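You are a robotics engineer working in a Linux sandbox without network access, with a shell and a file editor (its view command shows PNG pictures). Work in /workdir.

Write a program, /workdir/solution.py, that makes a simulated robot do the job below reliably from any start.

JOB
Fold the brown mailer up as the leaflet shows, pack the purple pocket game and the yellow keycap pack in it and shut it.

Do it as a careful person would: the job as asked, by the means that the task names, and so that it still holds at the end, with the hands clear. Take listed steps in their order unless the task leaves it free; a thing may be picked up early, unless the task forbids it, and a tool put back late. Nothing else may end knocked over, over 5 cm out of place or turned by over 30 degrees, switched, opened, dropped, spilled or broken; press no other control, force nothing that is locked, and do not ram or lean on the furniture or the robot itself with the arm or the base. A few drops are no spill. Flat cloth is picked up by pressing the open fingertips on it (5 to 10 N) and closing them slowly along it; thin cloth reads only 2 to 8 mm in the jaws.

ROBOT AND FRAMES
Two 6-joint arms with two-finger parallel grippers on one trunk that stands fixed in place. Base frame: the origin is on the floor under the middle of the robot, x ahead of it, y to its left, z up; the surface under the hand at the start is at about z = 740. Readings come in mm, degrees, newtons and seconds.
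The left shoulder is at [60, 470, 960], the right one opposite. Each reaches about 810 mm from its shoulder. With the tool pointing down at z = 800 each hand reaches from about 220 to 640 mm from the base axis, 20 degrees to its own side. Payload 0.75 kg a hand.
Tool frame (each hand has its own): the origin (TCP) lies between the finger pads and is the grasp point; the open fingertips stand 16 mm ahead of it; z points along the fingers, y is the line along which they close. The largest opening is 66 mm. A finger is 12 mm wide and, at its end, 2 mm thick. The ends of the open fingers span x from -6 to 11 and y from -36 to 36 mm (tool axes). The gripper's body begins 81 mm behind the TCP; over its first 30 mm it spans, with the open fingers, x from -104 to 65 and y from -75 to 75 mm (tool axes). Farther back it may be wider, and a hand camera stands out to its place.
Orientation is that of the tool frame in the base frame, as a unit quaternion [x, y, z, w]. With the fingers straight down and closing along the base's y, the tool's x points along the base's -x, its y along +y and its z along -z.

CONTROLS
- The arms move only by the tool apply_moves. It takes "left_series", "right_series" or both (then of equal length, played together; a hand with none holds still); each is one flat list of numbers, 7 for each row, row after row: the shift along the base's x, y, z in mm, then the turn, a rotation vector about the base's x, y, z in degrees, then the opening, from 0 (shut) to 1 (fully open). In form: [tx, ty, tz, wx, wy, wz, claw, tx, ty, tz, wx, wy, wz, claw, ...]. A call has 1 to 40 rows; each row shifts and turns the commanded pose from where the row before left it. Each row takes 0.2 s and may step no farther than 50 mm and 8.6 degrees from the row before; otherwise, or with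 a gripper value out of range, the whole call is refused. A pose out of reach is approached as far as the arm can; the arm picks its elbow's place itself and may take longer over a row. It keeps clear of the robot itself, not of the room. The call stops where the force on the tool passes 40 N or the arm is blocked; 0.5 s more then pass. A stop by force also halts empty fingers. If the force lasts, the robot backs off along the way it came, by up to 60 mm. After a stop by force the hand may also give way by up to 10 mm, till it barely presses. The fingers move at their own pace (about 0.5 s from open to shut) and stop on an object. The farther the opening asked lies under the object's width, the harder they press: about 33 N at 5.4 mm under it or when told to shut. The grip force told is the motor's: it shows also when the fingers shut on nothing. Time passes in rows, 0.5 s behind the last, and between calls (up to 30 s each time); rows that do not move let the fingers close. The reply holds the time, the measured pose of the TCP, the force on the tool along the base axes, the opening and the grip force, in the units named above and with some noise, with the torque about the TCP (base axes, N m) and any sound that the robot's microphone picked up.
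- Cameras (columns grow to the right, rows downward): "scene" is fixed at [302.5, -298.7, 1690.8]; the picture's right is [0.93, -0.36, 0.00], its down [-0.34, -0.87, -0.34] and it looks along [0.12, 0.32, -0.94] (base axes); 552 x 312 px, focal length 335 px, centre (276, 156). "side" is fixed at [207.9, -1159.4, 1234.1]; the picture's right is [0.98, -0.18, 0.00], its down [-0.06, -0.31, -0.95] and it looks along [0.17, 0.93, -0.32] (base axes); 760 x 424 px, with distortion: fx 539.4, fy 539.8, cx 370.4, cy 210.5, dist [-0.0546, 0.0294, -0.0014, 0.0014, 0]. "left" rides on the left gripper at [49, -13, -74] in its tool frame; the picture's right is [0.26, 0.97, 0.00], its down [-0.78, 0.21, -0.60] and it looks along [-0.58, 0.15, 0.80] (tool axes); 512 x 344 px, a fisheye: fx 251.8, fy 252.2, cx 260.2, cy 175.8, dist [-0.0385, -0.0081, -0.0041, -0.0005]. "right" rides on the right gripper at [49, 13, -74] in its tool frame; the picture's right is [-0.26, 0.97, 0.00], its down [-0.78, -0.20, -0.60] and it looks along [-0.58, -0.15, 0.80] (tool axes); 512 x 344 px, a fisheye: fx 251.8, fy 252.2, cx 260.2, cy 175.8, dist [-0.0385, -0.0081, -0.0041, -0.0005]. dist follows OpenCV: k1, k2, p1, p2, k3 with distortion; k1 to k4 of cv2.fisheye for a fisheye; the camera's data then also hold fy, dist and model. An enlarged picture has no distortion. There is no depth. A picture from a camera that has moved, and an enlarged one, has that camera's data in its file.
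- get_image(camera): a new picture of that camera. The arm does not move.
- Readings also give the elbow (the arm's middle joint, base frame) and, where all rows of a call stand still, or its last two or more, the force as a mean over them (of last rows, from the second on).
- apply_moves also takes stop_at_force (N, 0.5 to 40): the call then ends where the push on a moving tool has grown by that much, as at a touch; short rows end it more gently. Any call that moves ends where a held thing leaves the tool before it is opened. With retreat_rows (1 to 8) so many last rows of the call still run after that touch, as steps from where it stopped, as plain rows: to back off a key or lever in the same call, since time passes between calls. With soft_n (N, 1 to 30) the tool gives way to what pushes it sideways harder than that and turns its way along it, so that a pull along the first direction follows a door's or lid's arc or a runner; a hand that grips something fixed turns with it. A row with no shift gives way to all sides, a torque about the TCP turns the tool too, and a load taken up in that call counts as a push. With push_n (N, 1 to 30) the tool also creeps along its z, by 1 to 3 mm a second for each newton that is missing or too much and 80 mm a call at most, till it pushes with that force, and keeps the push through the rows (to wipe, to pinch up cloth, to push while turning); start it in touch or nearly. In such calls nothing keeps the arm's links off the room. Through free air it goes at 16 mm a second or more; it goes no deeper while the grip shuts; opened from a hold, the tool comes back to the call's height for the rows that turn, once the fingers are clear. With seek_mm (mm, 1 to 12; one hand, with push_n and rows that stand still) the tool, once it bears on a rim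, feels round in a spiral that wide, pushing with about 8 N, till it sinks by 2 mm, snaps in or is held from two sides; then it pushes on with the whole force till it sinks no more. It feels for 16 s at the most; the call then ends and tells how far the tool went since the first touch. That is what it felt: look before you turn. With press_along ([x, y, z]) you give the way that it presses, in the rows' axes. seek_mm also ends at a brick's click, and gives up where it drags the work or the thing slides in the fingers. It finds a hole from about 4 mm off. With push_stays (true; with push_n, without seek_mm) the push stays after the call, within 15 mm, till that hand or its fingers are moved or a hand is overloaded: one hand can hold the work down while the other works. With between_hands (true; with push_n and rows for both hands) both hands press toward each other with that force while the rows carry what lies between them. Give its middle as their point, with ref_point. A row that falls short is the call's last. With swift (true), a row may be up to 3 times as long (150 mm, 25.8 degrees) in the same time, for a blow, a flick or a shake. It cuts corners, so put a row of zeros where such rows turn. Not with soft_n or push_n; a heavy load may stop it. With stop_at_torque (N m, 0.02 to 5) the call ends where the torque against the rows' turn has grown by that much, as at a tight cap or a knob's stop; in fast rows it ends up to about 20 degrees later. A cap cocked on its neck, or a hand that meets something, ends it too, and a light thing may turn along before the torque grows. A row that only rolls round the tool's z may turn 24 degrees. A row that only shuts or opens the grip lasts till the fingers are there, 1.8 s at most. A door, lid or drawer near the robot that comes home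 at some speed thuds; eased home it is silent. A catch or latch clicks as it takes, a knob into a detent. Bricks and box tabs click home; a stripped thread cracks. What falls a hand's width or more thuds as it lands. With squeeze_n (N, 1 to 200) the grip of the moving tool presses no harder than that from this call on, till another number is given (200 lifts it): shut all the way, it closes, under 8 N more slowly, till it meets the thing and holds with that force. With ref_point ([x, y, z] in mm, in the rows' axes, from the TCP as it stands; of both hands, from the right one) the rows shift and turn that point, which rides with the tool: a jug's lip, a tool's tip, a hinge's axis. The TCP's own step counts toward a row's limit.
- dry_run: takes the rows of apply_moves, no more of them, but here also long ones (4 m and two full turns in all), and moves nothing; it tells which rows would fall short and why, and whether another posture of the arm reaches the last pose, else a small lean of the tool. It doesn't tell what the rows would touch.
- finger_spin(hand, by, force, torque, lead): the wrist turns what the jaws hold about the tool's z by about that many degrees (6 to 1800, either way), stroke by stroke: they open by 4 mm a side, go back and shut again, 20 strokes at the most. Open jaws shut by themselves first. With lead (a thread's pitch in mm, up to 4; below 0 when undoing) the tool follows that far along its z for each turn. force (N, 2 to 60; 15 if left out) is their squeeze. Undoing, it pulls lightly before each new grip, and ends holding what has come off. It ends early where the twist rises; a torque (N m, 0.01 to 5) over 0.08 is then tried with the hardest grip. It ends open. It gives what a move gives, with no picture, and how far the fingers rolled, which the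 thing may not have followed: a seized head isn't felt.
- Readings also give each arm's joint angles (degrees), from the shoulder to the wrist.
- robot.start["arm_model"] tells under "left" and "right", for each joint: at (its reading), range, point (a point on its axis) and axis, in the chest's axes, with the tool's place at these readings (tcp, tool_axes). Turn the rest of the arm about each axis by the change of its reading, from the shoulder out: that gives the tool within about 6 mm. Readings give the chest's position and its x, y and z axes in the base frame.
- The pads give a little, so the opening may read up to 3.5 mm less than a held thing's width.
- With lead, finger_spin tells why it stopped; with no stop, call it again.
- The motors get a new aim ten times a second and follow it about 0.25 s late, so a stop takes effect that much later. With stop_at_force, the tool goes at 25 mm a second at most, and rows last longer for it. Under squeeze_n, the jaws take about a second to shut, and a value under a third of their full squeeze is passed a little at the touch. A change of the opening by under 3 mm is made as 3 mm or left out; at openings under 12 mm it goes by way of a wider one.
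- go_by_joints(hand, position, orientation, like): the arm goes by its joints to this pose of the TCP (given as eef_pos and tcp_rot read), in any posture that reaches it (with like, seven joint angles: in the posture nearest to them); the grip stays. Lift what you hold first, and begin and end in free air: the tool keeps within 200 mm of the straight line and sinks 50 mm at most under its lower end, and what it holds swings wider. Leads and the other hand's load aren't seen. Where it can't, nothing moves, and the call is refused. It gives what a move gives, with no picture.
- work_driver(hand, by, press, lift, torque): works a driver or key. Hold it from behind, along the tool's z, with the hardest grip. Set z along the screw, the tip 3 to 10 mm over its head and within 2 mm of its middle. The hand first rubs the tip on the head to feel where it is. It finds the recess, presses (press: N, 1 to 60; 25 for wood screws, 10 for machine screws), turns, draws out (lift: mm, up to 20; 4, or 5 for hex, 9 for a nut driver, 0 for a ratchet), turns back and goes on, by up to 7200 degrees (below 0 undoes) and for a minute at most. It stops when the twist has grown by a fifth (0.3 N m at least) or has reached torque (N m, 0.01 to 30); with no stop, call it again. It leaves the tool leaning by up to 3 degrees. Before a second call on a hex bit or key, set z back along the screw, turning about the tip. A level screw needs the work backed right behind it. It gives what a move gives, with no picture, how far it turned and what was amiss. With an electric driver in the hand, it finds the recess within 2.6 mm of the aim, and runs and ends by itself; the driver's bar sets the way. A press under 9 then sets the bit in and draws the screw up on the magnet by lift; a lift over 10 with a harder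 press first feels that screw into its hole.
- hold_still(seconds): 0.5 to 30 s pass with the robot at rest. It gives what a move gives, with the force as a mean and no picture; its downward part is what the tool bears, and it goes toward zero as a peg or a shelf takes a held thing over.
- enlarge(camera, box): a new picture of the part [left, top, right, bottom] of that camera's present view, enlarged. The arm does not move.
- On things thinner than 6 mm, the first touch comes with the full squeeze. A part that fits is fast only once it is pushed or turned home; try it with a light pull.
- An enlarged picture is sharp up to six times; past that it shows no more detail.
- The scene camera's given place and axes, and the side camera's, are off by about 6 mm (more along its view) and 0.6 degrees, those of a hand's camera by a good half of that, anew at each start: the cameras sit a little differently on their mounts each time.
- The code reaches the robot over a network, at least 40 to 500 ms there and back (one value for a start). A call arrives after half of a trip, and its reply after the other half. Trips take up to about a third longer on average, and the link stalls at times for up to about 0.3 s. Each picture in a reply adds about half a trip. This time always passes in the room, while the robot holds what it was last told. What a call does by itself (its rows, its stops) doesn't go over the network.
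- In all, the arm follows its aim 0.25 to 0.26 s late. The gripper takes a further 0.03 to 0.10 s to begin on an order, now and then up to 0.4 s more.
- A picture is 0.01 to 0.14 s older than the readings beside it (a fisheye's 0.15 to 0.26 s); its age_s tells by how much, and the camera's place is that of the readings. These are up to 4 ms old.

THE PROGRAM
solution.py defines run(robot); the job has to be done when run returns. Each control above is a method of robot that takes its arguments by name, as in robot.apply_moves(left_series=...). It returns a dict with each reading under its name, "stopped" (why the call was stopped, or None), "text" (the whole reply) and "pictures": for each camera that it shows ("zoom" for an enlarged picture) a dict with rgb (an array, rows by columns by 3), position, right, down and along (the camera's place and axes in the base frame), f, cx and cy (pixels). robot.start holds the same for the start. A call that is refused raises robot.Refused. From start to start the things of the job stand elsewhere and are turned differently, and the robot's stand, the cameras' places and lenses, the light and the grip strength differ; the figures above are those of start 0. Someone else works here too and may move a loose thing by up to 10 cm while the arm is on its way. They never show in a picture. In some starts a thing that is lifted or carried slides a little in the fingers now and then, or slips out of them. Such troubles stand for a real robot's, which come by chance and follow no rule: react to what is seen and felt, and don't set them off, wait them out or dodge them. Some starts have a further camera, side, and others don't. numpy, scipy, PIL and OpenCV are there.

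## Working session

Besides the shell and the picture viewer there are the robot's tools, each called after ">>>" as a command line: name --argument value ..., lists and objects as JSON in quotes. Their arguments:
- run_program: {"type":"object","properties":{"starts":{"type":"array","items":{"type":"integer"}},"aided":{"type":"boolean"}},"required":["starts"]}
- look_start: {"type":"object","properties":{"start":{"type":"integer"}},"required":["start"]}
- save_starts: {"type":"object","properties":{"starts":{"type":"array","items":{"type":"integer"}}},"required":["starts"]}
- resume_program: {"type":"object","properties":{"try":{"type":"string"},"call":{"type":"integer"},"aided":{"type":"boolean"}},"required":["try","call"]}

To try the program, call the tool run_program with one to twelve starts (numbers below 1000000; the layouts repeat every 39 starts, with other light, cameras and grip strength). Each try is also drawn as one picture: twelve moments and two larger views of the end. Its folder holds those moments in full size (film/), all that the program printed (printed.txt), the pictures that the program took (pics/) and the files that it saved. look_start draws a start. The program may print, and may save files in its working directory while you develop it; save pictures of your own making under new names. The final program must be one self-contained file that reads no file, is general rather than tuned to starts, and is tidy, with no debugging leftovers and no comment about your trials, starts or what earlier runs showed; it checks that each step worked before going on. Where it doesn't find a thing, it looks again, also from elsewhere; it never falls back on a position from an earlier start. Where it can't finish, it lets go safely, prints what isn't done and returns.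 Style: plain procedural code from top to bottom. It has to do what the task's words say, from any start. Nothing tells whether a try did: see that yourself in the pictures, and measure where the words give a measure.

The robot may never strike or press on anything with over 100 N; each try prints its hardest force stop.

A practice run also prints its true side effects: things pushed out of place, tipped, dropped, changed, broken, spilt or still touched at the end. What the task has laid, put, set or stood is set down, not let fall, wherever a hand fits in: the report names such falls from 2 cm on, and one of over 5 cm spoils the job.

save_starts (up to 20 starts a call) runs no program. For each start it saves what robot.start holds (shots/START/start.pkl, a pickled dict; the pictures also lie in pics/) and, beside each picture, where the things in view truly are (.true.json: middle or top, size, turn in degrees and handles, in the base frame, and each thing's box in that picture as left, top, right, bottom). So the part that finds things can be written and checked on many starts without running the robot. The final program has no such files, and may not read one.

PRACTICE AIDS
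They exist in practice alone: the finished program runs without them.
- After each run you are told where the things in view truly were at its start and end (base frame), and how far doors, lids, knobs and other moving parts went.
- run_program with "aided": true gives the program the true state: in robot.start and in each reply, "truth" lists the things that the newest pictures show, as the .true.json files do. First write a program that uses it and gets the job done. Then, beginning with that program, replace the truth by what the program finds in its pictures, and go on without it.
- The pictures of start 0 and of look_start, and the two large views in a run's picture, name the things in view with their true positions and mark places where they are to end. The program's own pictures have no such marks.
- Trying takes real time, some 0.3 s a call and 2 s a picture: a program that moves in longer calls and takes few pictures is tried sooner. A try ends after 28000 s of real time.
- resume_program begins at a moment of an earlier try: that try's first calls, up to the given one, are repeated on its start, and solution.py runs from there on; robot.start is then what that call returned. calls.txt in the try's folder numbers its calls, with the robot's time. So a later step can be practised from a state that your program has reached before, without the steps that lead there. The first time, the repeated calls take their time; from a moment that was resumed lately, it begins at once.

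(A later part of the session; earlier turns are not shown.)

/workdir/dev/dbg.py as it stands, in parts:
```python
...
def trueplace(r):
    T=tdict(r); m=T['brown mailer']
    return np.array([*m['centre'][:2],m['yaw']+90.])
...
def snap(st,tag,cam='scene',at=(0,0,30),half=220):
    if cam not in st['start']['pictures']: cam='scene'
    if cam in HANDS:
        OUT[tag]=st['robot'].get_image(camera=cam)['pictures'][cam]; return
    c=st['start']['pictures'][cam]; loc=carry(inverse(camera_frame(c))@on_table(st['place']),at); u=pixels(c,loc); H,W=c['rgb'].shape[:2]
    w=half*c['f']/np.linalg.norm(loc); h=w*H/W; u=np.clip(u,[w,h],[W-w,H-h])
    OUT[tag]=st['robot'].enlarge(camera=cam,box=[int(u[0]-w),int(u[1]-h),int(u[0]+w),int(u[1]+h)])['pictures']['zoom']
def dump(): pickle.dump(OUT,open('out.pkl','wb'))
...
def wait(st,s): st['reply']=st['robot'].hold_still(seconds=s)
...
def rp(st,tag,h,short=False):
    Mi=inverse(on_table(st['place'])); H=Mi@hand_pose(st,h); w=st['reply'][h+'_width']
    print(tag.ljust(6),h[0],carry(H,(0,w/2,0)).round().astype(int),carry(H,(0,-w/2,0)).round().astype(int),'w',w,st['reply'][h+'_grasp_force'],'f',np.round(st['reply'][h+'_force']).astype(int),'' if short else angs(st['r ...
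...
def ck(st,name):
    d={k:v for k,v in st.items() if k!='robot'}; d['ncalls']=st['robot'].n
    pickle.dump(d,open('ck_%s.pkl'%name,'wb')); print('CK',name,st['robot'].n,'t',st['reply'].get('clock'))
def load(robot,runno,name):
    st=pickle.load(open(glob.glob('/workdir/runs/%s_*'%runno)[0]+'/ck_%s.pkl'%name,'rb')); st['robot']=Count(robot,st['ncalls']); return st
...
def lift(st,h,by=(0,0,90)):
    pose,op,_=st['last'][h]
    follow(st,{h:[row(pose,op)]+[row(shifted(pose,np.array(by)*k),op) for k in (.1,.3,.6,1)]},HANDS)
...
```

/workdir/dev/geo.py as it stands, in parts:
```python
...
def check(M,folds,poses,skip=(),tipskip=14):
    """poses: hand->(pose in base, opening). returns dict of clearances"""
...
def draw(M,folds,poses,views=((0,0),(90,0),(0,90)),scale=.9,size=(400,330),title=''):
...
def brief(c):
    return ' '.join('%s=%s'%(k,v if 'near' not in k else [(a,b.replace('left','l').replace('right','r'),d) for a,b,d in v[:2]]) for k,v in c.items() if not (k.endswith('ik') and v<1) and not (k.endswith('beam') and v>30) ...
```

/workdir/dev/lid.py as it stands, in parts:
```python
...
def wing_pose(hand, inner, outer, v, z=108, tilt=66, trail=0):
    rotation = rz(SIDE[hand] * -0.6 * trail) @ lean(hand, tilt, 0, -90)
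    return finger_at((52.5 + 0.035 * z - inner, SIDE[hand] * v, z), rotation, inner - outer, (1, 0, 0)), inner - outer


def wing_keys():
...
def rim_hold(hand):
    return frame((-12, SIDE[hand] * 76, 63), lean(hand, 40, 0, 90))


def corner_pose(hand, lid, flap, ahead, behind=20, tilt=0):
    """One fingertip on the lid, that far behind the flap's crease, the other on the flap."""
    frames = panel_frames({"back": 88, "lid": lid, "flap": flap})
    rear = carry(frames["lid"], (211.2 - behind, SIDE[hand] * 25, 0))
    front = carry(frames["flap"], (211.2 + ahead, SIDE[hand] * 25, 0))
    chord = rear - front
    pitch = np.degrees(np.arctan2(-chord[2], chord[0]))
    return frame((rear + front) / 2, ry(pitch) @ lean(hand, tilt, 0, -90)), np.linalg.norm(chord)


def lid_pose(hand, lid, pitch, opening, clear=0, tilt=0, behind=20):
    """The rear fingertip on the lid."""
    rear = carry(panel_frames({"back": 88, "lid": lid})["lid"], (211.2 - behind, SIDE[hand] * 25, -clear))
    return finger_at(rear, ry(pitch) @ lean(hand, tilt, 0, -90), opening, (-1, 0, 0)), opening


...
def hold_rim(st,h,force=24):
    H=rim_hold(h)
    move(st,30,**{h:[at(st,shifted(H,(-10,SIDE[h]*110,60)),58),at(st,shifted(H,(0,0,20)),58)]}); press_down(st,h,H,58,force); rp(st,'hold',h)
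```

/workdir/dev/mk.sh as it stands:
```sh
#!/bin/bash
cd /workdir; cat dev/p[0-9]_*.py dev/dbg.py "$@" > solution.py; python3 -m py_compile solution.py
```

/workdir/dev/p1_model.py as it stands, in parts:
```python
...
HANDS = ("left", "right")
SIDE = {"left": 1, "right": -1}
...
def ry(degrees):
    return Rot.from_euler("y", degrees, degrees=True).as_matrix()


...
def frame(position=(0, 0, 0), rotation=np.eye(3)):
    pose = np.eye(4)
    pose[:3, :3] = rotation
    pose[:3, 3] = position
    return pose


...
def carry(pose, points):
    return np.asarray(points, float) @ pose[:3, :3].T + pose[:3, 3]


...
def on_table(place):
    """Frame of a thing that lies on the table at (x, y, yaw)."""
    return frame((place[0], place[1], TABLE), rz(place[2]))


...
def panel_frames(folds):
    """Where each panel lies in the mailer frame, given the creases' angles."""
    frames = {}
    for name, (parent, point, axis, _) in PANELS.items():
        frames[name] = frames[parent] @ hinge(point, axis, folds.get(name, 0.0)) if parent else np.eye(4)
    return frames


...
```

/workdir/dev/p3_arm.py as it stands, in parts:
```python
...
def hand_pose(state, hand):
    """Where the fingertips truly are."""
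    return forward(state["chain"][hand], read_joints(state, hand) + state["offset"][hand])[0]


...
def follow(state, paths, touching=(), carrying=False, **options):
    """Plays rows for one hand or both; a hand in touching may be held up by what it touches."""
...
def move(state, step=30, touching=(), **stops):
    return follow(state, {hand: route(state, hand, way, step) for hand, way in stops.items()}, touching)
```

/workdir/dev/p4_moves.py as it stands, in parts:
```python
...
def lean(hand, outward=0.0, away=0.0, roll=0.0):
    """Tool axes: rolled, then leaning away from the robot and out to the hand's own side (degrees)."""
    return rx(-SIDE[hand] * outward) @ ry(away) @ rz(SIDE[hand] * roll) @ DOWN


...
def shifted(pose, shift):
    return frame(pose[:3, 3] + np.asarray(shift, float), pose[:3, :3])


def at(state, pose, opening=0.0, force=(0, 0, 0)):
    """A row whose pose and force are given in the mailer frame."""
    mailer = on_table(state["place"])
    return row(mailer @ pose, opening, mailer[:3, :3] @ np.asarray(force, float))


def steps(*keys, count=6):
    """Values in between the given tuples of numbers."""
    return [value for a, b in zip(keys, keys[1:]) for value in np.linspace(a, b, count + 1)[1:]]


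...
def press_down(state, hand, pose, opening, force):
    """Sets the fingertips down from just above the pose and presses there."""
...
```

View /workdir/dev/m.png

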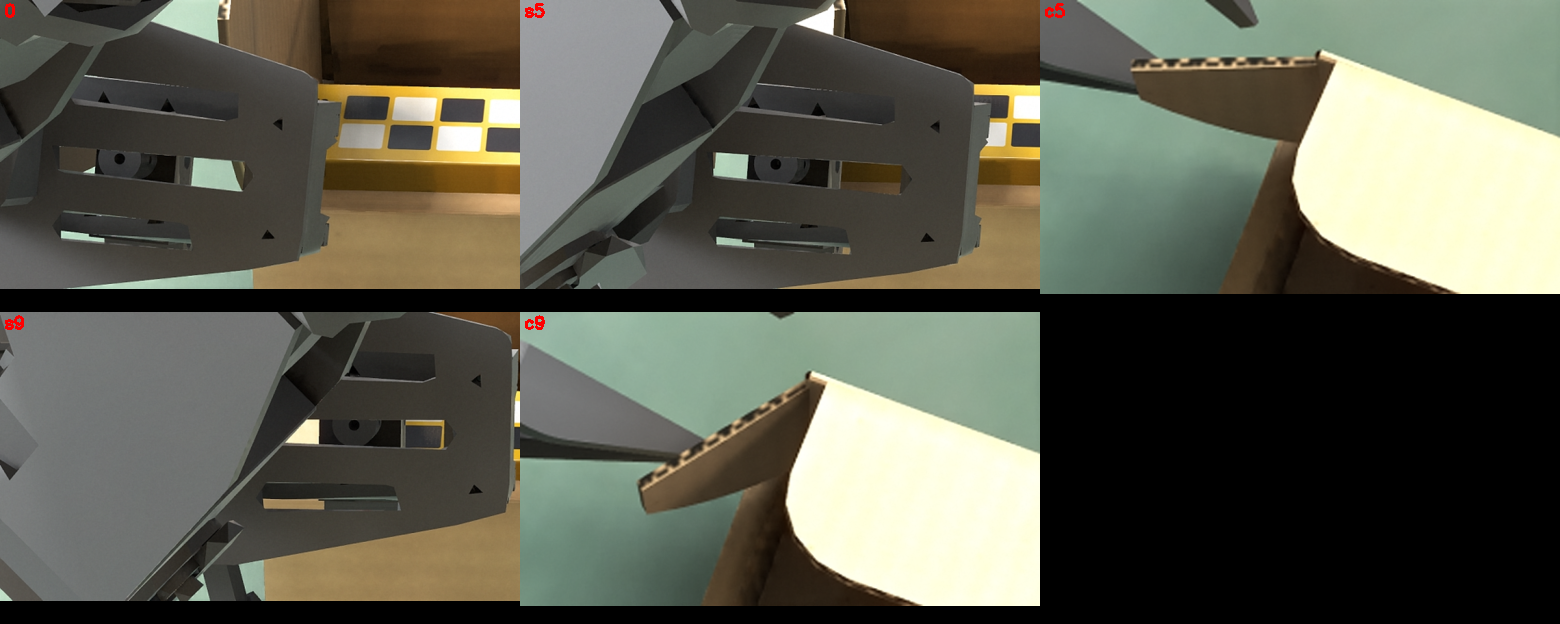

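```bash
cd /workdir
python3 - <<'E'
s=open('dev/lid.py').read()
s=s.replace('''    return frame((-12, SIDE[hand] * 76, 63), lean(hand, 40, 0, 90))''','''    return frame((-14, SIDE[hand] * 66, 62.5), lean(hand, 52, 0, 90))''')
open('dev/lid.py','w').write(s)
E
cat > dev/t.py <<'E'
exec(open('/workdir/dev/geo.py').read()); exec(open('/workdir/dev/lid.py').read())
M=on_table((385,0,0)); F={'front':88,'back':88,'flap':69}
for k in HANDS: F.update({k+' front ear':89.5,k+' back ear':89.5,k+' outer':90,k+' top':88,k+' inner':91})
for o in HANDS:
  for w in (0,90):
    for d in ((0,0,0),(0,0,20),(-10,SIDE[o]*110,60)): print(o,w,brief(check(M,{**F,o+" wing":w},{o:(M@shifted(rim_hold(o),d),58)},skip=['front'])))
E
python3 dev/t.py
```

```text
left 0 l q=[37, 33, 111, 92, 39, 48] l near=[(4, 'l top', 'f+1'), (5, 'l outer', 'f+1')]
left 0 l q=[37, 30, 111, 89, 39, 52] l near=[(13, 'l wing', 'f-1'), (24, 'l top', 'f+1')]
left 0 l q=[22, 16, 126, 79, 48, 50] l near=[(75, 'l wing', 'f-1'), (117, 'lid', 'f-1')]
left 90 l q=[37, 33, 111, 92, 39, 48] l near=[(0, 'l wing', 'f-1'), (4, 'l top', 'f+1')]
left 90 l q=[37, 30, 111, 89, 39, 52] l near=[(0, 'l wing', 'f-1'), (24, 'l top', 'f+1')]
left 90 l q=[22, 16, 126, 79, 48, 50] l near=[(108, 'l wing', 'f-1'), (117, 'lid', 'f-1')]
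right 0 r q=[37, 33, 111, 92, 39, 48] r near=[(4, 'r top', 'f+1'), (5, 'r outer', 'f+1')]
right 0 r q=[37, 30, 111, 89, 39, 52] r near=[(13, 'r wing', 'f+1'), (24, 'r top', 'f+1')]
right 0 r q=[22, 16, 126, 79, 48, 50] r near=[(75, 'r wing', 'f+1'), (117, 'lid', 'f+1')]
right 90 r q=[37, 33, 111, 92, 39, 48] r near=[(0, 'r wing', 'f+1'), (4, 'r top', 'f+1')]
right 90 r q=[37, 30, 111, 89, 39, 52] r near=[(0, 'r wing', 'f+1'), (24, 'r top', 'f+1')]
right 90 r q=[22, 16, 126, 79, 48, 50] r near=[(108, 'r wing', 'f+1'), (117, 'lid', 'f+1')]
```

```bash
cd /workdir; python3 - <<'E'
s=open('dev/lid.py').read()
s=s.replace('''frame((-14, SIDE[hand] * 66, 62.5)''','''frame((-26, SIDE[hand] * 66, 62.5)''').replace(',58)',',38)').replace('H,58,force','H,38,force')
open('dev/lid.py','w').write(s)
E
sed -i 's/,58)/,38)/' dev/t.py; python3 dev/t.py | grep "90 "
cat > dev/e27.py <<'E'
def sweep(st,h):
    key=lambda *k: at(st,*wing_pose(h,*k)); arc=wing_keys()
    move(st,30,**{h:[key(-14,-34,190,125,60,15),key(-14,-34,135,95,60,15),key(-14,-34,102,91,60,15)]}); st['robot'].get_image(camera='scene')
    for k in range(2,12,3):
        follow(st,{h:[key(*q) for q in arc[max(k-2,0):k+1]]},HANDS); rp(st,str(k*10-10),h)
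    inward=steps(arc[-1][:3],(31,-14,62),(25,-6,52),(19,-1.5,45),(12.3,-1.5,44),count=3)
    follow(st,{h:[key(*k) for k in inward[:6]]},HANDS); rp(st,'in',h)
    follow(st,{h:[key(*k) for k in inward[6:]]},HANDS); rp(st,'pinch',h); wait(st,4)
    outward=steps(inward[-1],(26,-1.5,48),(33,-1.5,64),(33,-1.5,76),(30,-4,102),count=3)
    follow(st,{h:[key(*k) for k in outward]+[key(30,-4,135,120),key(30,-4,170,135)]},HANDS); rp(st,'free',h)
def run(robot):
    st=load(robot,'059','b')
    try:
        st['place']=trueplace(st['reply'])
        lift(st,'right',(0,-20,40)); move(st,right=[at(st,shifted(rim_hold('right'),(-10,-110,60)),38)])
        hold_rim(st,'left'); st['place']=trueplace(st['reply']); ck(st,'a')
        sweep(st,'right'); snap(st,'a','scene',(0,0,70),130)
        lift(st,'left',(0,20,40)); move(st,left=[at(st,shifted(rim_hold('left'),(-10,110,60)),38)]); st['place']=trueplace(st['reply'])
        hold_rim(st,'right'); st['place']=trueplace(st['reply']); ck(st,'b')
        sweep(st,'left'); ck(st,'c'); snap(st,'b','scene',(0,0,70),130)
    finally: dump()
E
dev/mk.sh dev/side.py dev/ears.py dev/lid.py dev/e27.py
```

```text
left 90 l q=[38, 32, 113, 95, 39, 46] l near=[(4, 'l top', 'f+1'), (5, 'l outer', 'f+1')]
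left 90 l q=[38, 29, 114, 91, 38, 50] l near=[(5, 'l wing', 'f-1'), (24, 'l top', 'f+1')]
left 90 l q=[23, 15, 128, 81, 47, 49] l near=[(110, 'l wing', 'f-1'), (124, 'flap', 'f-1')]
right 90 r q=[38, 32, 113, 95, 39, 46] r near=[(4, 'r top', 'f+1'), (5, 'r outer', 'f+1')]
right 90 r q=[38, 29, 114, 91, 38, 50] r near=[(5, 'r wing', 'f+1'), (24, 'r top', 'f+1')]
right 90 r q=[23, 15, 128, 80, 47, 49] r near=[(110, 'r wing', 'f+1'), (124, 'flap', 'f+1')]
```

>>> resume_program --try "059_start20" --call 173 --aided true

```text
start 20: the program ran to its end; ended at 619 s after 30 calls; force stops 0; side effects: mailer right roll is still touched; picture: runs/061_start20/film.png
truly, at the start (base frame, mm): brown mailer middle [316.0, -14.0, 741.0], turned -88.0 degrees; purple pocket game middle [437.0, 232.0, 748.0], turned 35.0 degrees; brown mailer inside top [320.0, -14.0, 743.0], turned -88.0 degrees; yellow keycap pack middle [402.0, -379.0, 748.0], turned -41.0 degrees; brown mailer left outer wall middle [313.0, 98.0, 741.0], turned to -0.0 degrees (shut 90.0, open 0.0); brown mailer left wall top middle [312.0, 130.0, 741.0], turned to 0.0 degrees (shut 90.0, open 0.0); brown mailer left inner wall middle [311.0, 161.0, 741.0], turned to 0.0 degrees (shut 90.0, open 0.0); brown mailer left back ear middle [392.0, 91.0, 741.0], turned to 0.0 degrees (shut 90.0, open 0.0); brown mailer right inner wall middle [321.0, -189.0, 741.0], turned to 0.0 degrees (shut 90.0, open 0.0); brown mailer left front ear middle [233.0, 86.0, 741.0], turned to -0.0 degrees (shut 90.0, open 0.0); brown mailer right wall top middle [320.0, -158.0, 741.0], turned to 0.0 degrees (shut 90.0, open 0.0); brown mailer right back ear middle [399.0, -115.0, 741.0], turned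 to 0.0 degrees (shut 90.0, open 0.0); brown mailer back wall middle [397.0, -12.0, 741.0], turned to -0.0 degrees (shut 90.0, open 0.0); brown mailer left lid wing middle [474.0, 83.0, 741.0], turned to 0.0 degrees (shut 90.0, open 0.0); brown mailer right outer wall middle [319.0, -126.0, 741.0], turned to -0.0 degrees (shut 90.0, open 0.0); brown mailer right lid wing middle [480.0, -102.0, 741.0], turned to 0.0 degrees (shut 90.0, open 0.0)
truly, at the end (base frame, mm): brown mailer middle [388.0, 0.0, 744.0], turned -86.0 degrees; purple pocket game middle [393.0, -1.0, 754.0], turned -86.0 degrees; brown mailer inside top [392.0, 0.0, 745.0], turned -86.0 degrees; yellow keycap pack middle [393.0, 0.0, 771.0], turned 94.0 degrees; brown mailer right wall top middle [394.0, -82.0, 798.0], turned to 95.1 degrees (shut 90.0, open 0.0); brown mailer right front ear middle [364.0, -83.0, 769.0], turned to 89.4 degrees (shut 90.0, open 0.0); brown mailer right outer wall middle [394.0, -84.0, 770.0], turned to 89.5 degrees (shut 90.0, open 0.0); brown mailer right inner wall middle [393.0, -77.0, 770.0], turned to 85.0 degrees (shut 90.0, open 0.0); brown mailer right back ear middle [423.0, -79.0, 769.0], turned to 89.4 degrees (shut 90.0, open 0.0); brown mailer right lid wing middle [427.0, -73.0, 851.0], turned to 87.1 degrees (shut 90.0, open 0.0); brown mailer front wall middle [335.0, -5.0, 772.0], turned to 89.6 degrees (shut 90.0, open 0.0); brown mailer back wall middle [441.0, 3.0, 772.0], turned to 89.4 degrees (shut 90.0, open 0.0); brown mailer left lid wing middle [416.0, 72.0, 854.0], turned to 87.7 degrees (shut 90.0, open 0.0); brown mailer lid middle [442.0, 1.0, 852.0], turned to -0.6 degrees (shut 90.0, open 0.0); brown mailer left wall top middle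 [382.0, 78.0, 803.0], turned to 93.8 degrees (shut 90.0, open 0.0); brown mailer tuck flap middle [420.0, -2.0, 912.0], turned to 68.1 degrees (shut 90.0, open 0.0)
truly, parts that move: brown mailer left outer wall turns from 90 (shut) to 0 (open) degrees: -0 at the start, -0 to 89.7 on the way, 89.5 at the end; brown mailer left wall top turns from 90 (shut) to 0 (open) degrees: 0 at the start, 0 to 95.1 on the way, 93.8 at the end; brown mailer left inner wall turns from 90 (shut) to 0 (open) degrees: 0 at the start, 0 to 98.4 on the way, 85.4 at the end; brown mailer left back ear turns from 90 (shut) to 0 (open) degrees: 0 at the start, 0 to 89.5 on the way, 89.4 at the end; brown mailer right inner wall turns from 90 (shut) to 0 (open) degrees: 0 at the start, 0 to 98.1 on the way, 85 at the end; brown mailer left front ear turns from 90 (shut) to 0 (open) degrees: -0 at the start, -0 to 89.5 on the way, 89.5 at the end; brown mailer right wall top turns from 90 (shut) to 0 (open) degrees: 0 at the start, 0 to 95.1 on the way, 95.1 at the end; brown mailer right back ear turns from 90 (shut) to 0 (open) degrees: 0 at the start, 0 to 90 on the way, 89.4 at the end
 T:68 lfe:89 lbe:89 lo:89 lt:95 li:85 lw:0 rt:81 rw:4 
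CK a 177 t 549.0
10     r [  49 -102   88] [ 69 -99  88] w 19.8 0.0 f [-5 -2  0] [16] [383  -1 744] 5.0 t2 F:89 lfe:89 lbe:89 lo:89 lt:95 li:85 lw:0 rbe:89 ro:89 rt:81 ri:98 rw:14 
40     r [ 38 -98  88] [ 60 -95  88] w 22.4 0.1 f [ 6  1 -2] [16] [383  -1 744] 5.0 t2 F:89 lfe:89 lbe:89 lo:89 lt:95 li:85 lw:0 rbe:89 ro:89 rt:81 ri:98 rw:28 
70     r [ 29 -88  97] [ 66 -86  97] w 37.2 0.1 f [ 4  0 -2] [16] [383  -1 745] 5.0 t2 F:89 lfe:89 lbe:89 lo:89 lt:95 li:85 lw:0 rbe:89 ro:89 rt:81 ri:98 rw:50 
100    r [ 25 -78 104] [ 73 -78 104] w 48.3 0.1 f [ 2 -3 -2] [16] [384  -1 745] 5.0 t2 F:89 lfe:89 lbe:89 lo:89 lt:95 li:85 lw:0 rbe:89 ro:89 rt:81 ri:98 rw:70 
in     r [ 30 -53 107] [ 62 -53 107] w 31.5 0.0 f [-4 -2  0] [16] [384  -1 745] 5.0 t3 F:89 L:-1 lfe:89 lbe:89 lo:89 lt:95 li:85 rbe:89 ro:89 rt:81 ri:98 rw:118 
pinch  r [ 45 -47 106] [ 58 -47 106] w 13.7 1.3 f [-2 -4  1] [16] [385  -1 745] 5.0 t3 F:89 L:-1 lfe:89 lbe:89 lo:89 lt:95 li:85 lw:0 rbe:89 rt:81 ri:98 rw:150 
free   r [  23 -170  130] [  58 -170  130] w 35.0 0.1 f [-1  0 -2] [16] [386   0 745] 5.0 t2 F:89 B:90 L:1 T:68 lfe:89 lbe:89 lo:89 lt:95 li:85 lw:0 rt:81 rw:87 
hold   r [ -6 -69  56] [-44 -68  56] w 38.2 0.3 f [ 2  5 22] [16] [386   2 742] 4.0 t1 F:89 B:90 L:1 T:68 lt:95 lw:0 rfe:89 rbe:89 ro:89 rt:95 ri:85 rw:87 
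CK b 192 t 590.9
10     l [71 99 89] [ 51 103  89] w 20.3 0.1 f [ 2 -1 -3] [16] [387   1 743] 4.0 t1 F:89 lbe:89 lo:89 lt:94 li:85 lw:8 rfe:89 rbe:89 ro:89 rt:95 ri:85 rw:87 
40     l [64 96 90] [42 99 90] w 22.6 0.0 f [ 1  2 -2] [16] [386   1 743] 4.0 t1 F:89 lbe:89 lo:89 lt:93 li:85 lw:16 rfe:89 rbe:89 ro:89 rt:95 ri:85 rw:87 
70     l [67 87 98] [30 89 98] w 37.2 0.1 f [ 2  2 -1] [16] [386   1 745] 5.0 t3 F:89 lbe:89 lo:89 lt:93 li:85 lw:43 rfe:90 rbe:90 ro:90 rt:94 ri:85 rw:87 
100    l [ 75  77 106] [ 26  77 106] w 48.1 0.2 f [0 3 0] [16] [386   1 745] 5.0 t3 F:89 lbe:89 lo:89 lt:93 li:85 lw:69 rfe:90 rbe:90 ro:90 rt:94 ri:85 rw:87 
in     l [ 61  52 105] [ 30  53 105] w 31.2 0.3 f [ 0  2 -2] [16] [387   1 745] 4.0 t2 L:-2 lbe:89 lo:89 lt:93 li:85 lw:124 rfe:90 rbe:90 ro:89 rt:94 ri:85 rw:87 
pinch  l [ 59  44 108] [ 44  44 108] w 14.4 0.3 f [ 0  1 -1] [16] [387   1 744] 4.0 t2 F:89 L:-2 T:68 lbe:89 lt:93 lw:157 rfe:89 rbe:89 ro:89 rt:95 ri:85 rw:87 
free   l [ 61 170 133] [ 26 170 133] w 35.0 0.1 f [ 0  1 -1] [16] [388   0 744] 4.0 t2 F:89 B:89 T:68 lt:93 lw:87 rfe:89 rbe:89 ro:89 rt:95 ri:85 rw:87 
CK c 202 t 619.0
```

```bash
cd /workdir
cat > dev/t.py <<'E'
exec(open('/workdir/dev/geo.py').read()); exec(open('/workdir/dev/lid.py').read())
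M=on_table((388,0,4)); F={'front':89,'back':89,'flap':68}
for k in HANDS: F.update({k+' front ear':89.5,k+' back ear':89.5,k+' outer':90,k+' top':94,k+' inner':85,k+' wing':88})
h='left'; ims=[]
for k in ((0,0,66,5,30),(20,0,66,0,20),(48,-7,66,0,0)):
    p,op=lid_pose(h,*k); G={**F,'lid':k[0]}; print('lid',k,brief(check(M,G,{h:(M@p,op)}))); ims.append(draw(M,G,{h:(M@p,op)},views=((90,0),),title=str(k)))
for k in ((48,70,38),(52,112,28),(64,112,22),(70,108,16)):
    p,op=corner_pose(h,*k); G={**F,'lid':k[0],'flap':k[1]}; print('corner',k,round(op),brief(check(M,G,{h:(M@p,op)}))); ims.append(draw(M,G,{h:(M@p,op)},views=((90,0),),title=str(k)))
ims.append(ims[0]*0)
cv2.imwrite('/workdir/dev/m.png',np.vstack([np.hstack(ims[:4]),np.hstack(ims[4:])]))
E
python3 dev/t.py
```

```text
lid (0, 0, 66, 5, 30) l q=[44, 32, 81, 27, 47, -57] l near=[(8, 'lid', 'f+1'), (9, 'flap', 'f+1')]
lid (20, 0, 66, 0, 20) l q=[49, 32, 79, 15, 54, -44] l near=[(7, 'flap', 'f-1'), (7, 'lid', 'f+1')]
lid (48, -7, 66, 0, 0) l q=[60, 39, 68, -7, 70, -24] l near=[(12, 'lid', 'f+1'), (15, 'flap', 'f-1')]
corner (48, 70, 38) 50 l q=[57, 41, 64, -3, 74, -28] l near=[(13, 'lid', 'f+1'), (15, 'flap', 'f-1')]
corner (52, 112, 28) 30 l q=[66, 37, 79, -32, 58, -4] l near=[(9, 'flap', 'f+1'), (9, 'lid', 'f+1')]
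corner (64, 112, 22) 26 l q=[68, 37, 82, -37, 56, 2] l near=[(8, 'flap', 'f-1'), (10, 'lid', 'f+1')]
corner (70, 108, 16) 24 l q=[66, 38, 79, -27, 57, -7] l near=[(6, 'flap', 'f-1'), (7, 'lid', 'f-1')]
```

View /workdir/dev/m.png

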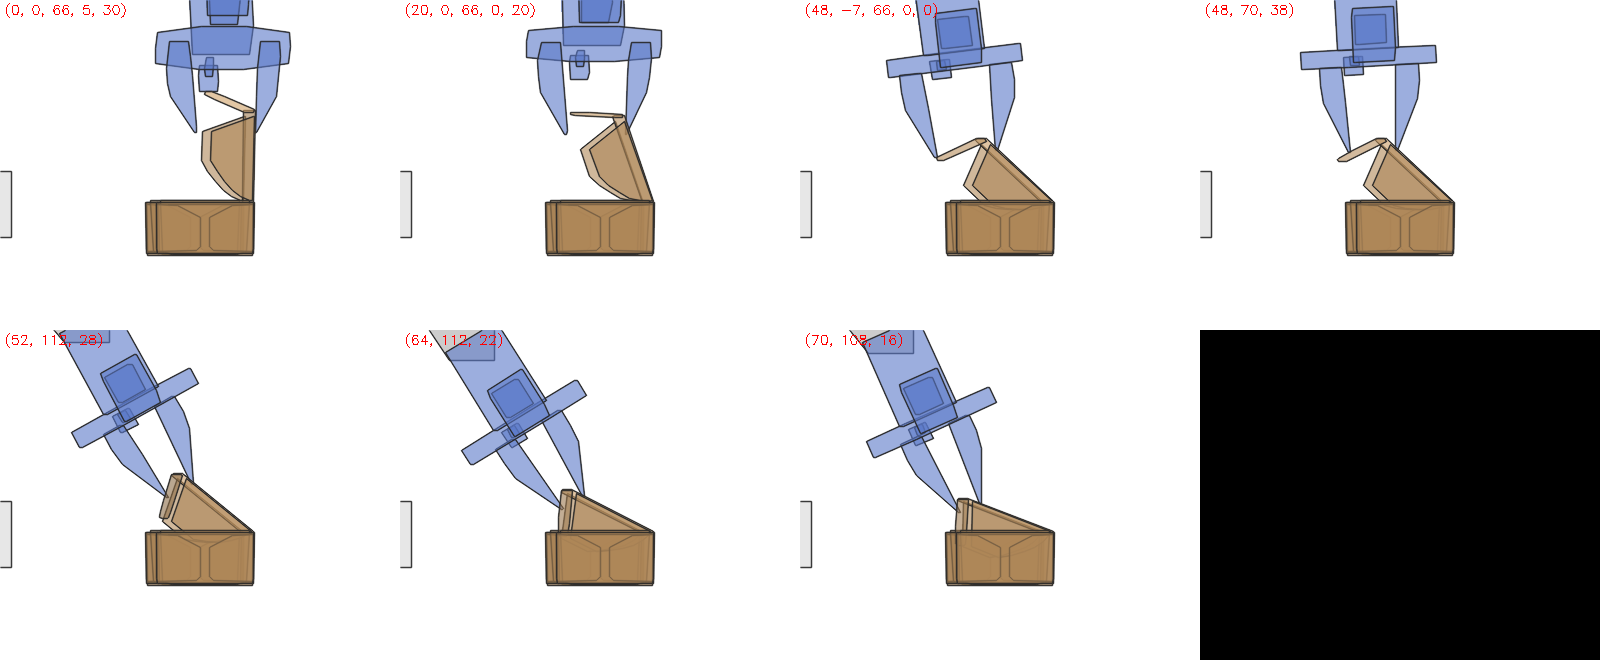

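```bash
cd /workdir; cat >> dev/lid.py <<'E'
def edge_hold(hand):
    return frame((-27, SIDE[hand] * 76, 62.6), lean(hand, 35, 0, 90))
E
cat > dev/t.py <<'E'
exec(open('/workdir/dev/geo.py').read()); exec(open('/workdir/dev/lid.py').read())
M=on_table((388,0,4)); F={'front':89,'back':89,'flap':68}
for k in HANDS: F.update({k+' front ear':89.5,k+' back ear':89.5,k+' outer':90,k+' top':94,k+' inner':85,k+' wing':88})
h='left'; H={'right':(M@edge_hold('right'),34)}
for k in ((0,0,66,5,30),(20,0,66,0,20),(48,-7,66,0,10)):
    p,op=lid_pose(h,*k); G={**F,'lid':k[0]}; print('lid',k,brief(check(M,G,{h:(M@p,op),**H})))
for k in ((48,70,38,20,10),(52,112,28,20,10),(64,112,22,20,10),(70,108,16,20,10)):
    p,op=corner_pose(h,*k); G={**F,'lid':k[0],'flap':k[1]}; print('corner',k,round(op),brief(check(M,G,{h:(M@p,op),**H})))
E
python3 dev/t.py
cat > dev/e28.py <<'E'
def run(robot):
    st=load(robot,'061','c')
    try:
        lift(st,'right',(0,-10,25)); st['place']=trueplace(st['reply']); h='left'
        H=edge_hold('right'); press_down(st,'right',H,34,16); rp(st,'hold','right'); st['place']=trueplace(st['reply'])
        L=lambda *k: at(st,*lid_pose(h,*k)); C=lambda *k: at(st,*corner_pose(h,*k,20,10))
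        p=lid_pose(h,0,0,66,6,30)[0]
        move(st,30,**{h:[at(st,shifted(p,(0,130,60)),66),at(st,shifted(p,(0,20,55)),66)]}); st['robot'].get_image(camera='scene')
        move(st,10,**{h:[at(st,p,66)]}); rp(st,'at',h)
        follow(st,{h:[L(*k) for k in steps((0,0,66,6,30),(20,0,66,0,20),count=6)]},HANDS); rp(st,'20',h)
        follow(st,{h:[L(*k) for k in steps((20,0,66,0,20),(48,-7,66,0,10),count=7)]},HANDS); rp(st,'48',h); ck(st,'a')
        follow(st,{h:[C(48,70,38)]*2+[C(*k) for k in steps((48,70,38),(52,114,28),count=8)]},HANDS); rp(st,'52',h)
        follow(st,{h:[C(*k) for k in steps((52,114,28),(64,114,22),count=5)]},HANDS); rp(st,'64',h); snap(st,'a','scene',(0,0,70),130)
        follow(st,{h:[C(*k) for k in steps((64,114,22),(71,108,16),count=4)]},HANDS); rp(st,'71',h); ck(st,'b')
        lift(st,'right',(0,-60,60))
        K=steps((71,-20,45,0,10),(80,0,50,0,10),(92,8,50,0,10),count=5)
        follow(st,{h:[L(*k) for k in K]},HANDS); rp(st,'92',h); ck(st,'c')
        follow(st,{h:[at(st,lid_pose(h,*K[-1])[0],50,(0,0,-f)) for f in (2,4,6,6)]},HANDS); rp(st,'press',h); wait(st,5)
        lift(st,h,(0,30,80)); rp(st,'free',h); wait(st,5); rp(st,'later',h); snap(st,'b','scene',(0,0,70),130); snap(st,'c','side',(0,0,70),130)
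    finally: dump()
E
dev/mk.sh dev/side.py dev/ears.py dev/lid.py dev/e28.py
```

```text
lid (0, 0, 66, 5, 30) l q=[44, 32, 81, 27, 47, -57] l near=[(8, 'lid', 'f+1'), (9, 'flap', 'f+1')] r q=[41, 30, 105, 54, 35, 84] r near=[(7, 'r wing', 'f+1'), (13, 'r outer', 'f-1')] hands=97
lid (20, 0, 66, 0, 20) l q=[49, 32, 79, 15, 54, -44] l near=[(7, 'flap', 'f-1'), (7, 'lid', 'f+1')] r q=[41, 30, 105, 54, 35, 84] r near=[(1, 'r wing', 'f+1'), (13, 'flap', 'cam')] hands=91
lid (48, -7, 66, 0, 10) l q=[58, 33, 80, -2, 55, -28] l near=[(11, 'lid', 'f+1'), (14, 'flap', 'f-1')] r q=[41, 30, 105, 54, 35, 84] r near=[(1, 'r wing', 'f+1'), (8, 'lid', 'f+1')] hands=50
corner (48, 70, 38, 20, 10) 50 l q=[55, 34, 76, 3, 59, -32] l near=[(12, 'lid', 'f+1'), (13, 'flap', 'f-1')] r q=[41, 30, 105, 54, 35, 84] r near=[(1, 'r wing', 'f+1'), (8, 'lid', 'f+1')] hands=51
corner (52, 112, 28, 20, 10) 30 l q=[64, 31, 90, -34, 43, -3] l near=[(8, 'lid', 'f+1'), (9, 'flap', 'f-1')] r q=[41, 30, 105, 54, 35, 84] r near=[(1, 'r wing', 'f+1'), (7, 'lid', 'f+1')] hands=51
corner (64, 112, 22, 20, 10) 26 l q=[66, 32, 93, -41, 41, 5] l near=[(8, 'flap', 'f-1'), (10, 'lid', 'f+1')] r q=[41, 30, 105, 54, 35, 84] r near=[(2, 'r wing', 'f+1'), (3, 'lid', 'f+1')] hands=54
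corner (70, 108, 16, 20, 10) 24 l q=[64, 32, 90, -28, 42, -6] l near=[(6, 'flap', 'f-1'), (7, 'lid', 'f-1')] r q=[41, 30, 105, 54, 35, 84] r near=[(2, 'r wing', 'f+1'), (3, 'lid', 'f+1')] hands=45
```

```bash
cd /workdir; sed -i 's/frame((-27, SIDE\[hand\] \* 76, 62.6), lean(hand, 35, 0, 90))/frame((-27, SIDE[hand] * 77, 62.6), lean(hand, 38, 0, 90))/' dev/lid.py; dev/mk.sh dev/side.py dev/ears.py dev/lid.py dev/e28.py
```

```text
(no output)
```

>>> resume_program --try "061_start20" --call 202 --aided true

```text
start 20: the program ran to its end; ended at 666 s after 21 calls; force stops 0; side effects: mailer lid is still touched; mailer flap is still touched; picture: runs/062_start20/film.png
truly, at the start (base frame, mm): brown mailer middle [316.0, -14.0, 741.0], turned -88.0 degrees; purple pocket game middle [437.0, 232.0, 748.0], turned 35.0 degrees; brown mailer inside top [320.0, -14.0, 743.0], turned -88.0 degrees; yellow keycap pack middle [402.0, -379.0, 748.0], turned -41.0 degrees; brown mailer left outer wall middle [313.0, 98.0, 741.0], turned to -0.0 degrees (shut 90.0, open 0.0); brown mailer left wall top middle [312.0, 130.0, 741.0], turned to 0.0 degrees (shut 90.0, open 0.0); brown mailer left inner wall middle [311.0, 161.0, 741.0], turned to 0.0 degrees (shut 90.0, open 0.0); brown mailer left back ear middle [392.0, 91.0, 741.0], turned to 0.0 degrees (shut 90.0, open 0.0); brown mailer right inner wall middle [321.0, -189.0, 741.0], turned to 0.0 degrees (shut 90.0, open 0.0); brown mailer left front ear middle [233.0, 86.0, 741.0], turned to -0.0 degrees (shut 90.0, open 0.0); brown mailer right wall top middle [320.0, -158.0, 741.0], turned to 0.0 degrees (shut 90.0, open 0.0); brown mailer right back ear middle [399.0, -115.0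, 741.0], turned to 0.0 degrees (shut 90.0, open 0.0); brown mailer back wall middle [397.0, -12.0, 741.0], turned to -0.0 degrees (shut 90.0, open 0.0); brown mailer left lid wing middle [474.0, 83.0, 741.0], turned to 0.0 degrees (shut 90.0, open 0.0); brown mailer right outer wall middle [319.0, -126.0, 741.0], turned to -0.0 degrees (shut 90.0, open 0.0); brown mailer right lid wing middle [480.0, -102.0, 741.0], turned to 0.0 degrees (shut 90.0, open 0.0)
truly, at the end (base frame, mm): brown mailer middle [289.0, 44.0, 767.0], turned -86.0 degrees; purple pocket game middle [291.0, 43.0, 776.0], turned -86.0 degrees; brown mailer inside top [293.0, 44.0, 767.0], turned -86.0 degrees; yellow keycap pack middle [289.0, 43.0, 794.0], turned 95.0 degrees; brown mailer tuck flap middle [338.0, 22.0, 911.0], turned to 98.0 degrees (shut 90.0, open 0.0); brown mailer lid middle [357.0, 31.0, 862.0], turned to 5.3 degrees (shut 90.0, open 0.0); brown mailer left lid wing middle [332.0, 101.0, 877.0], turned to 87.5 degrees (shut 90.0, open 0.0); brown mailer left wall top middle [295.0, 114.0, 836.0], turned to 93.4 degrees (shut 90.0, open 0.0); brown mailer right lid wing middle [341.0, -42.0, 852.0], turned to 87.0 degrees (shut 90.0, open 0.0); brown mailer back wall middle [346.0, 45.0, 785.0], turned to 89.8 degrees (shut 90.0, open 0.0); brown mailer left inner wall middle [290.0, 115.0, 808.0], turned to 85.8 degrees (shut 90.0, open 0.0); brown mailer left back ear middle [318.0, 121.0, 801.0], turned to 89.5 degrees (shut 90.0, open 0.0); brown mailer left outer wall middle [289.0, 122.0, 809.0], turned to 89.5 degrees (shut 90.0, open 0.0); brown mailer left front ear middle [260.0, 116.0, 813.0], turned to 89.5 degrees (shut 90.0, open 0.0); brown mailer front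 wall middle [243.0, 35.0, 804.0], turned to 89.7 degrees (shut 90.0, open 0.0); brown mailer right wall top middle [305.0, -44.0, 807.0], turned to 93.9 degrees (shut 90.0, open 0.0)
truly, parts that move: brown mailer left outer wall turns from 90 (shut) to 0 (open) degrees: -0 at the start, -0 to 89.7 on the way, 89.5 at the end; brown mailer left wall top turns from 90 (shut) to 0 (open) degrees: 0 at the start, 0 to 95.1 on the way, 93.4 at the end; brown mailer left inner wall turns from 90 (shut) to 0 (open) degrees: 0 at the start, 0 to 98.4 on the way, 85.8 at the end; brown mailer left back ear turns from 90 (shut) to 0 (open) degrees: 0 at the start, 0 to 89.5 on the way, 89.5 at the end; brown mailer right inner wall turns from 90 (shut) to 0 (open) degrees: 0 at the start, 0 to 98.1 on the way, 84.9 at the end; brown mailer left front ear turns from 90 (shut) to 0 (open) degrees: -0 at the start, -0 to 89.5 on the way, 89.5 at the end; brown mailer right wall top turns from 90 (shut) to 0 (open) degrees: 0 at the start, 0 to 95.1 on the way, 93.9 at the end; brown mailer right back ear turns from 90 (shut) to 0 (open) degrees: 0 at the start, 0 to 90 on the way, 89.5 at the end
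hold   r [-11 -78  59] [-45 -78  59] w 33.8 0.1 f [ 4  3 14] [16] [386  -1 742] 4.0 t0 F:89 B:89 T:68 lt:93 lw:87 rfe:89 rbe:89 ro:89 rt:95 ri:85 rw:87 
at     l [ 65  24 140] [ -1  25 139] w 65.9 0.0 f [ 5 -5  0] [16] [386  -2 742] 5.0 t0 F:89 B:89 T:68 lt:93 lw:87 rfe:89 rbe:89 ro:89 rt:95 ri:85 rw:87 
20     l [ 35  26 136] [-31  26 136] w 65.9 0.0 f [-2  4 -1] [16] [385  -1 742] 5.0 t1 F:89 B:91 L:10 T:68 lt:93 lw:87 rfe:89 rbe:89 ro:89 rt:95 ri:85 rw:87 
48     l [  1  25 120] [-65  25 111] w 65.9 0.0 f [3 1 3] [16] [383  -1 741] 6.0 t0 F:89 L:36 T:68 lfe:89 lt:93 lw:87 rfe:89 rbe:89 ro:89 rt:94 ri:85 rw:92 
CK a 209 t 635.7
52     l [  8  26 127] [-33  26 102] w 48.3 21.5 f [2 4 4] [16] [381  -1 741] 7.0 t0 F:89 L:26 T:107 lt:93 li:85 lw:87 rfe:89 rbe:89 ro:89 rt:94 ri:85 rw:87 
64     l [  3  25 118] [-37  25  92] w 48.1 21.8 f [1 8 9] [16] [381  -1 741] 7.0 t0 F:89 L:33 T:109 lt:93 li:85 lw:87 rfe:89 rbe:89 ro:89 rt:94 ri:85 rw:92 
71     l [  4  25 114] [-41  25  91] w 50.7 23.0 f [ 1  8 11] [16] [381  -1 741] 8.0 t0 F:89 L:33 T:106 lt:93 li:85 lw:87 rfe:89 rbe:89 ro:89 rt:94 ri:84 rw:92 
CK b 213 t 643.1
   STOP stopped in row 11 (left hand): the held thing left the tool; the comma
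92     l [-26  24  68] [-76  24  74] w 50.4 1.7 f [-2  3  1] [16] [313 -11 741] 6.0 t0 F:89 B:91 L:15 T:141 lfe:89 lbe:89 lo:89 lt:93 li:85 lw:87 rt:94 rw:87 
CK c 216 t 649.4
press  l [-26  25  65] [-76  25  72] w 50.5 2.4 f [ 5 -7  9] [16] [311 -11 741] 6.0 t0 F:89 B:91 L:15 T:141 lfe:89 lbe:89 lo:89 lt:93 li:85 lw:87 rt:94 rw:87 
   STOP stopped in row 5 (left hand): the held thing left the tool; the comman
free   l [-25  56 135] [-75  56 142] w 50.5 2.6 f [ 0  0 -4] [16] [289  44 766] 4.0 t15 F:89 B:89 L:5 T:98 lfe:89 lbe:89 lo:89 lt:93 li:85 lw:87 rt:93 rw:87 
later  l [-25  56 135] [-75  56 142] w 50.5 2.3 f [ 1  0 -2] [16] [289  44 767] 4.0 t15 F:89 B:89 L:5 T:98 lfe:89 lbe:89 lo:89 lt:93 li:85 lw:87 rt:93 rw:87
```

```bash
cd /workdir
python3 - <<'E'
s=open('dev/lid.py').read()
a=s.index('def corner_pose'); b=s.index('def lid_pose')
s=s[:a]+'''def corner_pose(hand, lid, flap, ahead, behind, tilt):
    """One fingertip on the lid behind the flap's crease, the other ahead of it on the flap; and their joint force."""
    frames = panel_frames({"back": 89, "lid": lid, "flap": flap})
    rear = carry(frames["lid"], (211.2 - behind, -SIDE[hand] * 12, 0))
    front = carry(frames["flap"], (211.2 + ahead, -SIDE[hand] * 12, 0))
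    chord = rear - front
    pitch = ry(np.degrees(np.arctan2(-chord[2], chord[0])))
    on_flap = 5.4 * max(flap - 66, 0) / ahead
    on_lid = (5.8 * (11 + 0.41 * lid) - on_flap * (101.7 * np.cos(np.radians(flap)) + ahead)) / (101.7 - behind)
    force = on_flap * frames["flap"][:3, 2] + max(on_lid, 0) * frames["lid"][:3, 2]
    middle = (rear + front) / 2 + pitch[:, 2] * 6 * np.sin(np.radians(tilt))
    return frame(middle, pitch @ lean(hand, tilt, 0, -90)), np.linalg.norm(chord), force


CORNER_KEYS = [(0, 66, 36, 9, 32), (20, 74, 36, 14, 28), (45, 90, 36, 20, 24), (54, 114, 34, 20, 22), (66, 114, 32, 20, 22)]


def steer(state, hand, path, rows=6):
    """Follows a path against a load, making up after every few rows for how far the soft arm has given way."""
    trim = np.zeros(3)
    for first in range(0, len(path), rows):
        part = path[first:first + rows]
        if not follow(state, {hand: [(shifted(pose, trim), opening, force) for pose, opening, force in part]}, HANDS):
            return False
        miss = part[-1][0][:3, 3] - hand_pose(state, hand)[:3, 3]
        trim = np.clip(trim + 0.7 * miss, -12, 12); rp(state,'m%d'%first,hand); print('      miss',miss.round(1))
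    return True


'''+s[b:]
open('dev/lid.py','w').write(s)
E
cat > dev/t.py <<'E'
exec(open('/workdir/dev/geo.py').read()); exec(open('/workdir/dev/lid.py').read())
M=on_table((388,0,4)); F={'front':89,'back':89,'flap':68}
for k in HANDS: F.update({k+' front ear':89.5,k+' back ear':89.5,k+' outer':90,k+' top':94,k+' inner':85,k+' wing':88})
h='left'; H={'right':(M@edge_hold('right'),34)}
for k in CORNER_KEYS:
    p,op,f=corner_pose(h,*k); G={**F,'lid':k[0],'flap':k[1]}; c=check(M,G,{h:(M@p,op),**H}); print('corner',k,round(op),f,brief({a:b for a,b in c.items() if a[0]!='r'}))
E
python3 dev/t.py
```

```text
corner (0, 66, 36, 9, 32) 42 [-0.7  0.   0. ] l q=[37, 62, 27, 48, 93, -36] l near=[(7, 'lid', 'f+1'), (9, 'flap', 'f+1')] hands=70
corner (20, 74, 36, 14, 28) 44 [-0.3  0.  -1.3] l q=[45, 42, 62, 33, 68, -48] l near=[(8, 'lid', 'f+1'), (10, 'flap', 'f+1')] hands=63
corner (45, 90, 36, 20, 24) 43 [ 2.1  0.  -2.9] l q=[58, 31, 87, -1, 35, -31] l near=[(7, 'lid', 'f+1'), (11, 'flap', 'f-1')] hands=67
corner (54, 114, 34, 20, 22) 34 [ 5.6  0.  -4.1] l q=[68, 33, 96, -65, 30, 26] l near=[(4, 'lid', 'f+1'), (6, 'flap', 'f+1')] hands=59
corner (66, 114, 32, 20, 22) 32 [ 6.6  0.  -3.4] l q=[72, 37, 99, -87, 37, 47] l near=[(4, 'lid', 'f+1'), (7, 'flap', 'f+1')] hands=55
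```

```bash
cd /workdir; python3 - <<'E'
s=open('dev/lid.py').read()
s=s.replace("def corner_pose(hand, lid, flap, ahead, behind, tilt):","def corner_pose(hand, lid, flap, ahead, behind, clear, tilt):")
s=s.replace('''(211.2 - behind, -SIDE[hand] * 12, 0))''','''(211.2 - behind, -SIDE[hand] * 12, -clear))''')
s=s.replace("CORNER_KEYS = [(0, 66, 36, 9, 32), (20, 74, 36, 14, 28), (45, 90, 36, 20, 24), (54, 114, 34, 20, 22), (66, 114, 32, 20, 22)]",
"CORNER_KEYS = [(0, 66, 35, -8, 13, 30), (14, 78, 35, 8, 7, 28), (25, 80, 35, 15, 0, 26), (45, 92, 35, 20, 0, 18),\n               (54, 114, 34, 20, 0, 12), (66, 114, 32, 20, 0, 12)]")
open('dev/lid.py','w').write(s)
E
python3 dev/t.py
cat > dev/e28.py <<'E'
def run(robot):
    st=load(robot,'061','c')
    try:
        lift(st,'right',(0,-10,25)); st['place']=trueplace(st['reply']); h='left'
        H=edge_hold('right'); press_down(st,'right',H,34,27); rp(st,'hold','right'); st['place']=trueplace(st['reply'])
        L=lambda *k: at(st,*lid_pose(h,*k)); C=lambda *k: at(st,*corner_pose(h,*k))
        p,op,_=corner_pose(h,*CORNER_KEYS[0])
        move(st,30,**{h:[at(st,shifted(p,(0,150,30)),op),at(st,shifted(p,(0,0,18)),op)]}); st['robot'].get_image(camera='scene')
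        move(st,10,**{h:[at(st,shifted(p,(0,0,4)),op)]}); rp(st,'at',h)
        steer(st,h,[C(*k) for k in steps(*CORNER_KEYS,count=6)]); ck(st,'a'); snap(st,'a','scene',(0,0,70),130)
    finally: dump()
E
dev/mk.sh dev/side.py dev/ears.py dev/lid.py dev/e28.py
```

```text
corner (0, 66, 35, -8, 13, 30) 46 [-0.6  0.   0. ] l q=[43, 43, 55, 29, 69, -48] l near=[(9, 'flap', 'f-1'), (25, 'lid', 'f+1')] hands=69
corner (14, 78, 35, 8, 7, 28) 46 [ 0.   0.  -1.9] l q=[46, 39, 64, 27, 62, -48] l near=[(12, 'flap', 'f-1'), (13, 'lid', 'f+1')] hands=63
corner (25, 80, 35, 15, 0, 26) 42 [ 0.4  0.  -2.1] l q=[48, 38, 68, 25, 60, -46] l near=[(7, 'lid', 'f+1'), (10, 'flap', 'f+1')] hands=64
corner (45, 92, 35, 20, 0, 18) 42 [ 2.5  0.  -3.2] l q=[59, 34, 81, -7, 43, -25] l near=[(8, 'lid', 'f+1'), (11, 'flap', 'f+1')] hands=59
corner (54, 114, 34, 20, 0, 12) 34 [ 5.6  0.  -4.1] l q=[70, 37, 87, -53, 44, 15] l near=[(4, 'lid', 'f+1'), (6, 'flap', 'f+1')] hands=42
corner (66, 114, 32, 20, 0, 12) 32 [ 6.6  0.  -3.4] l q=[74, 40, 90, -70, 47, 32] l near=[(5, 'lid', 'f+1'), (7, 'flap', 'f+1')] hands=37
```

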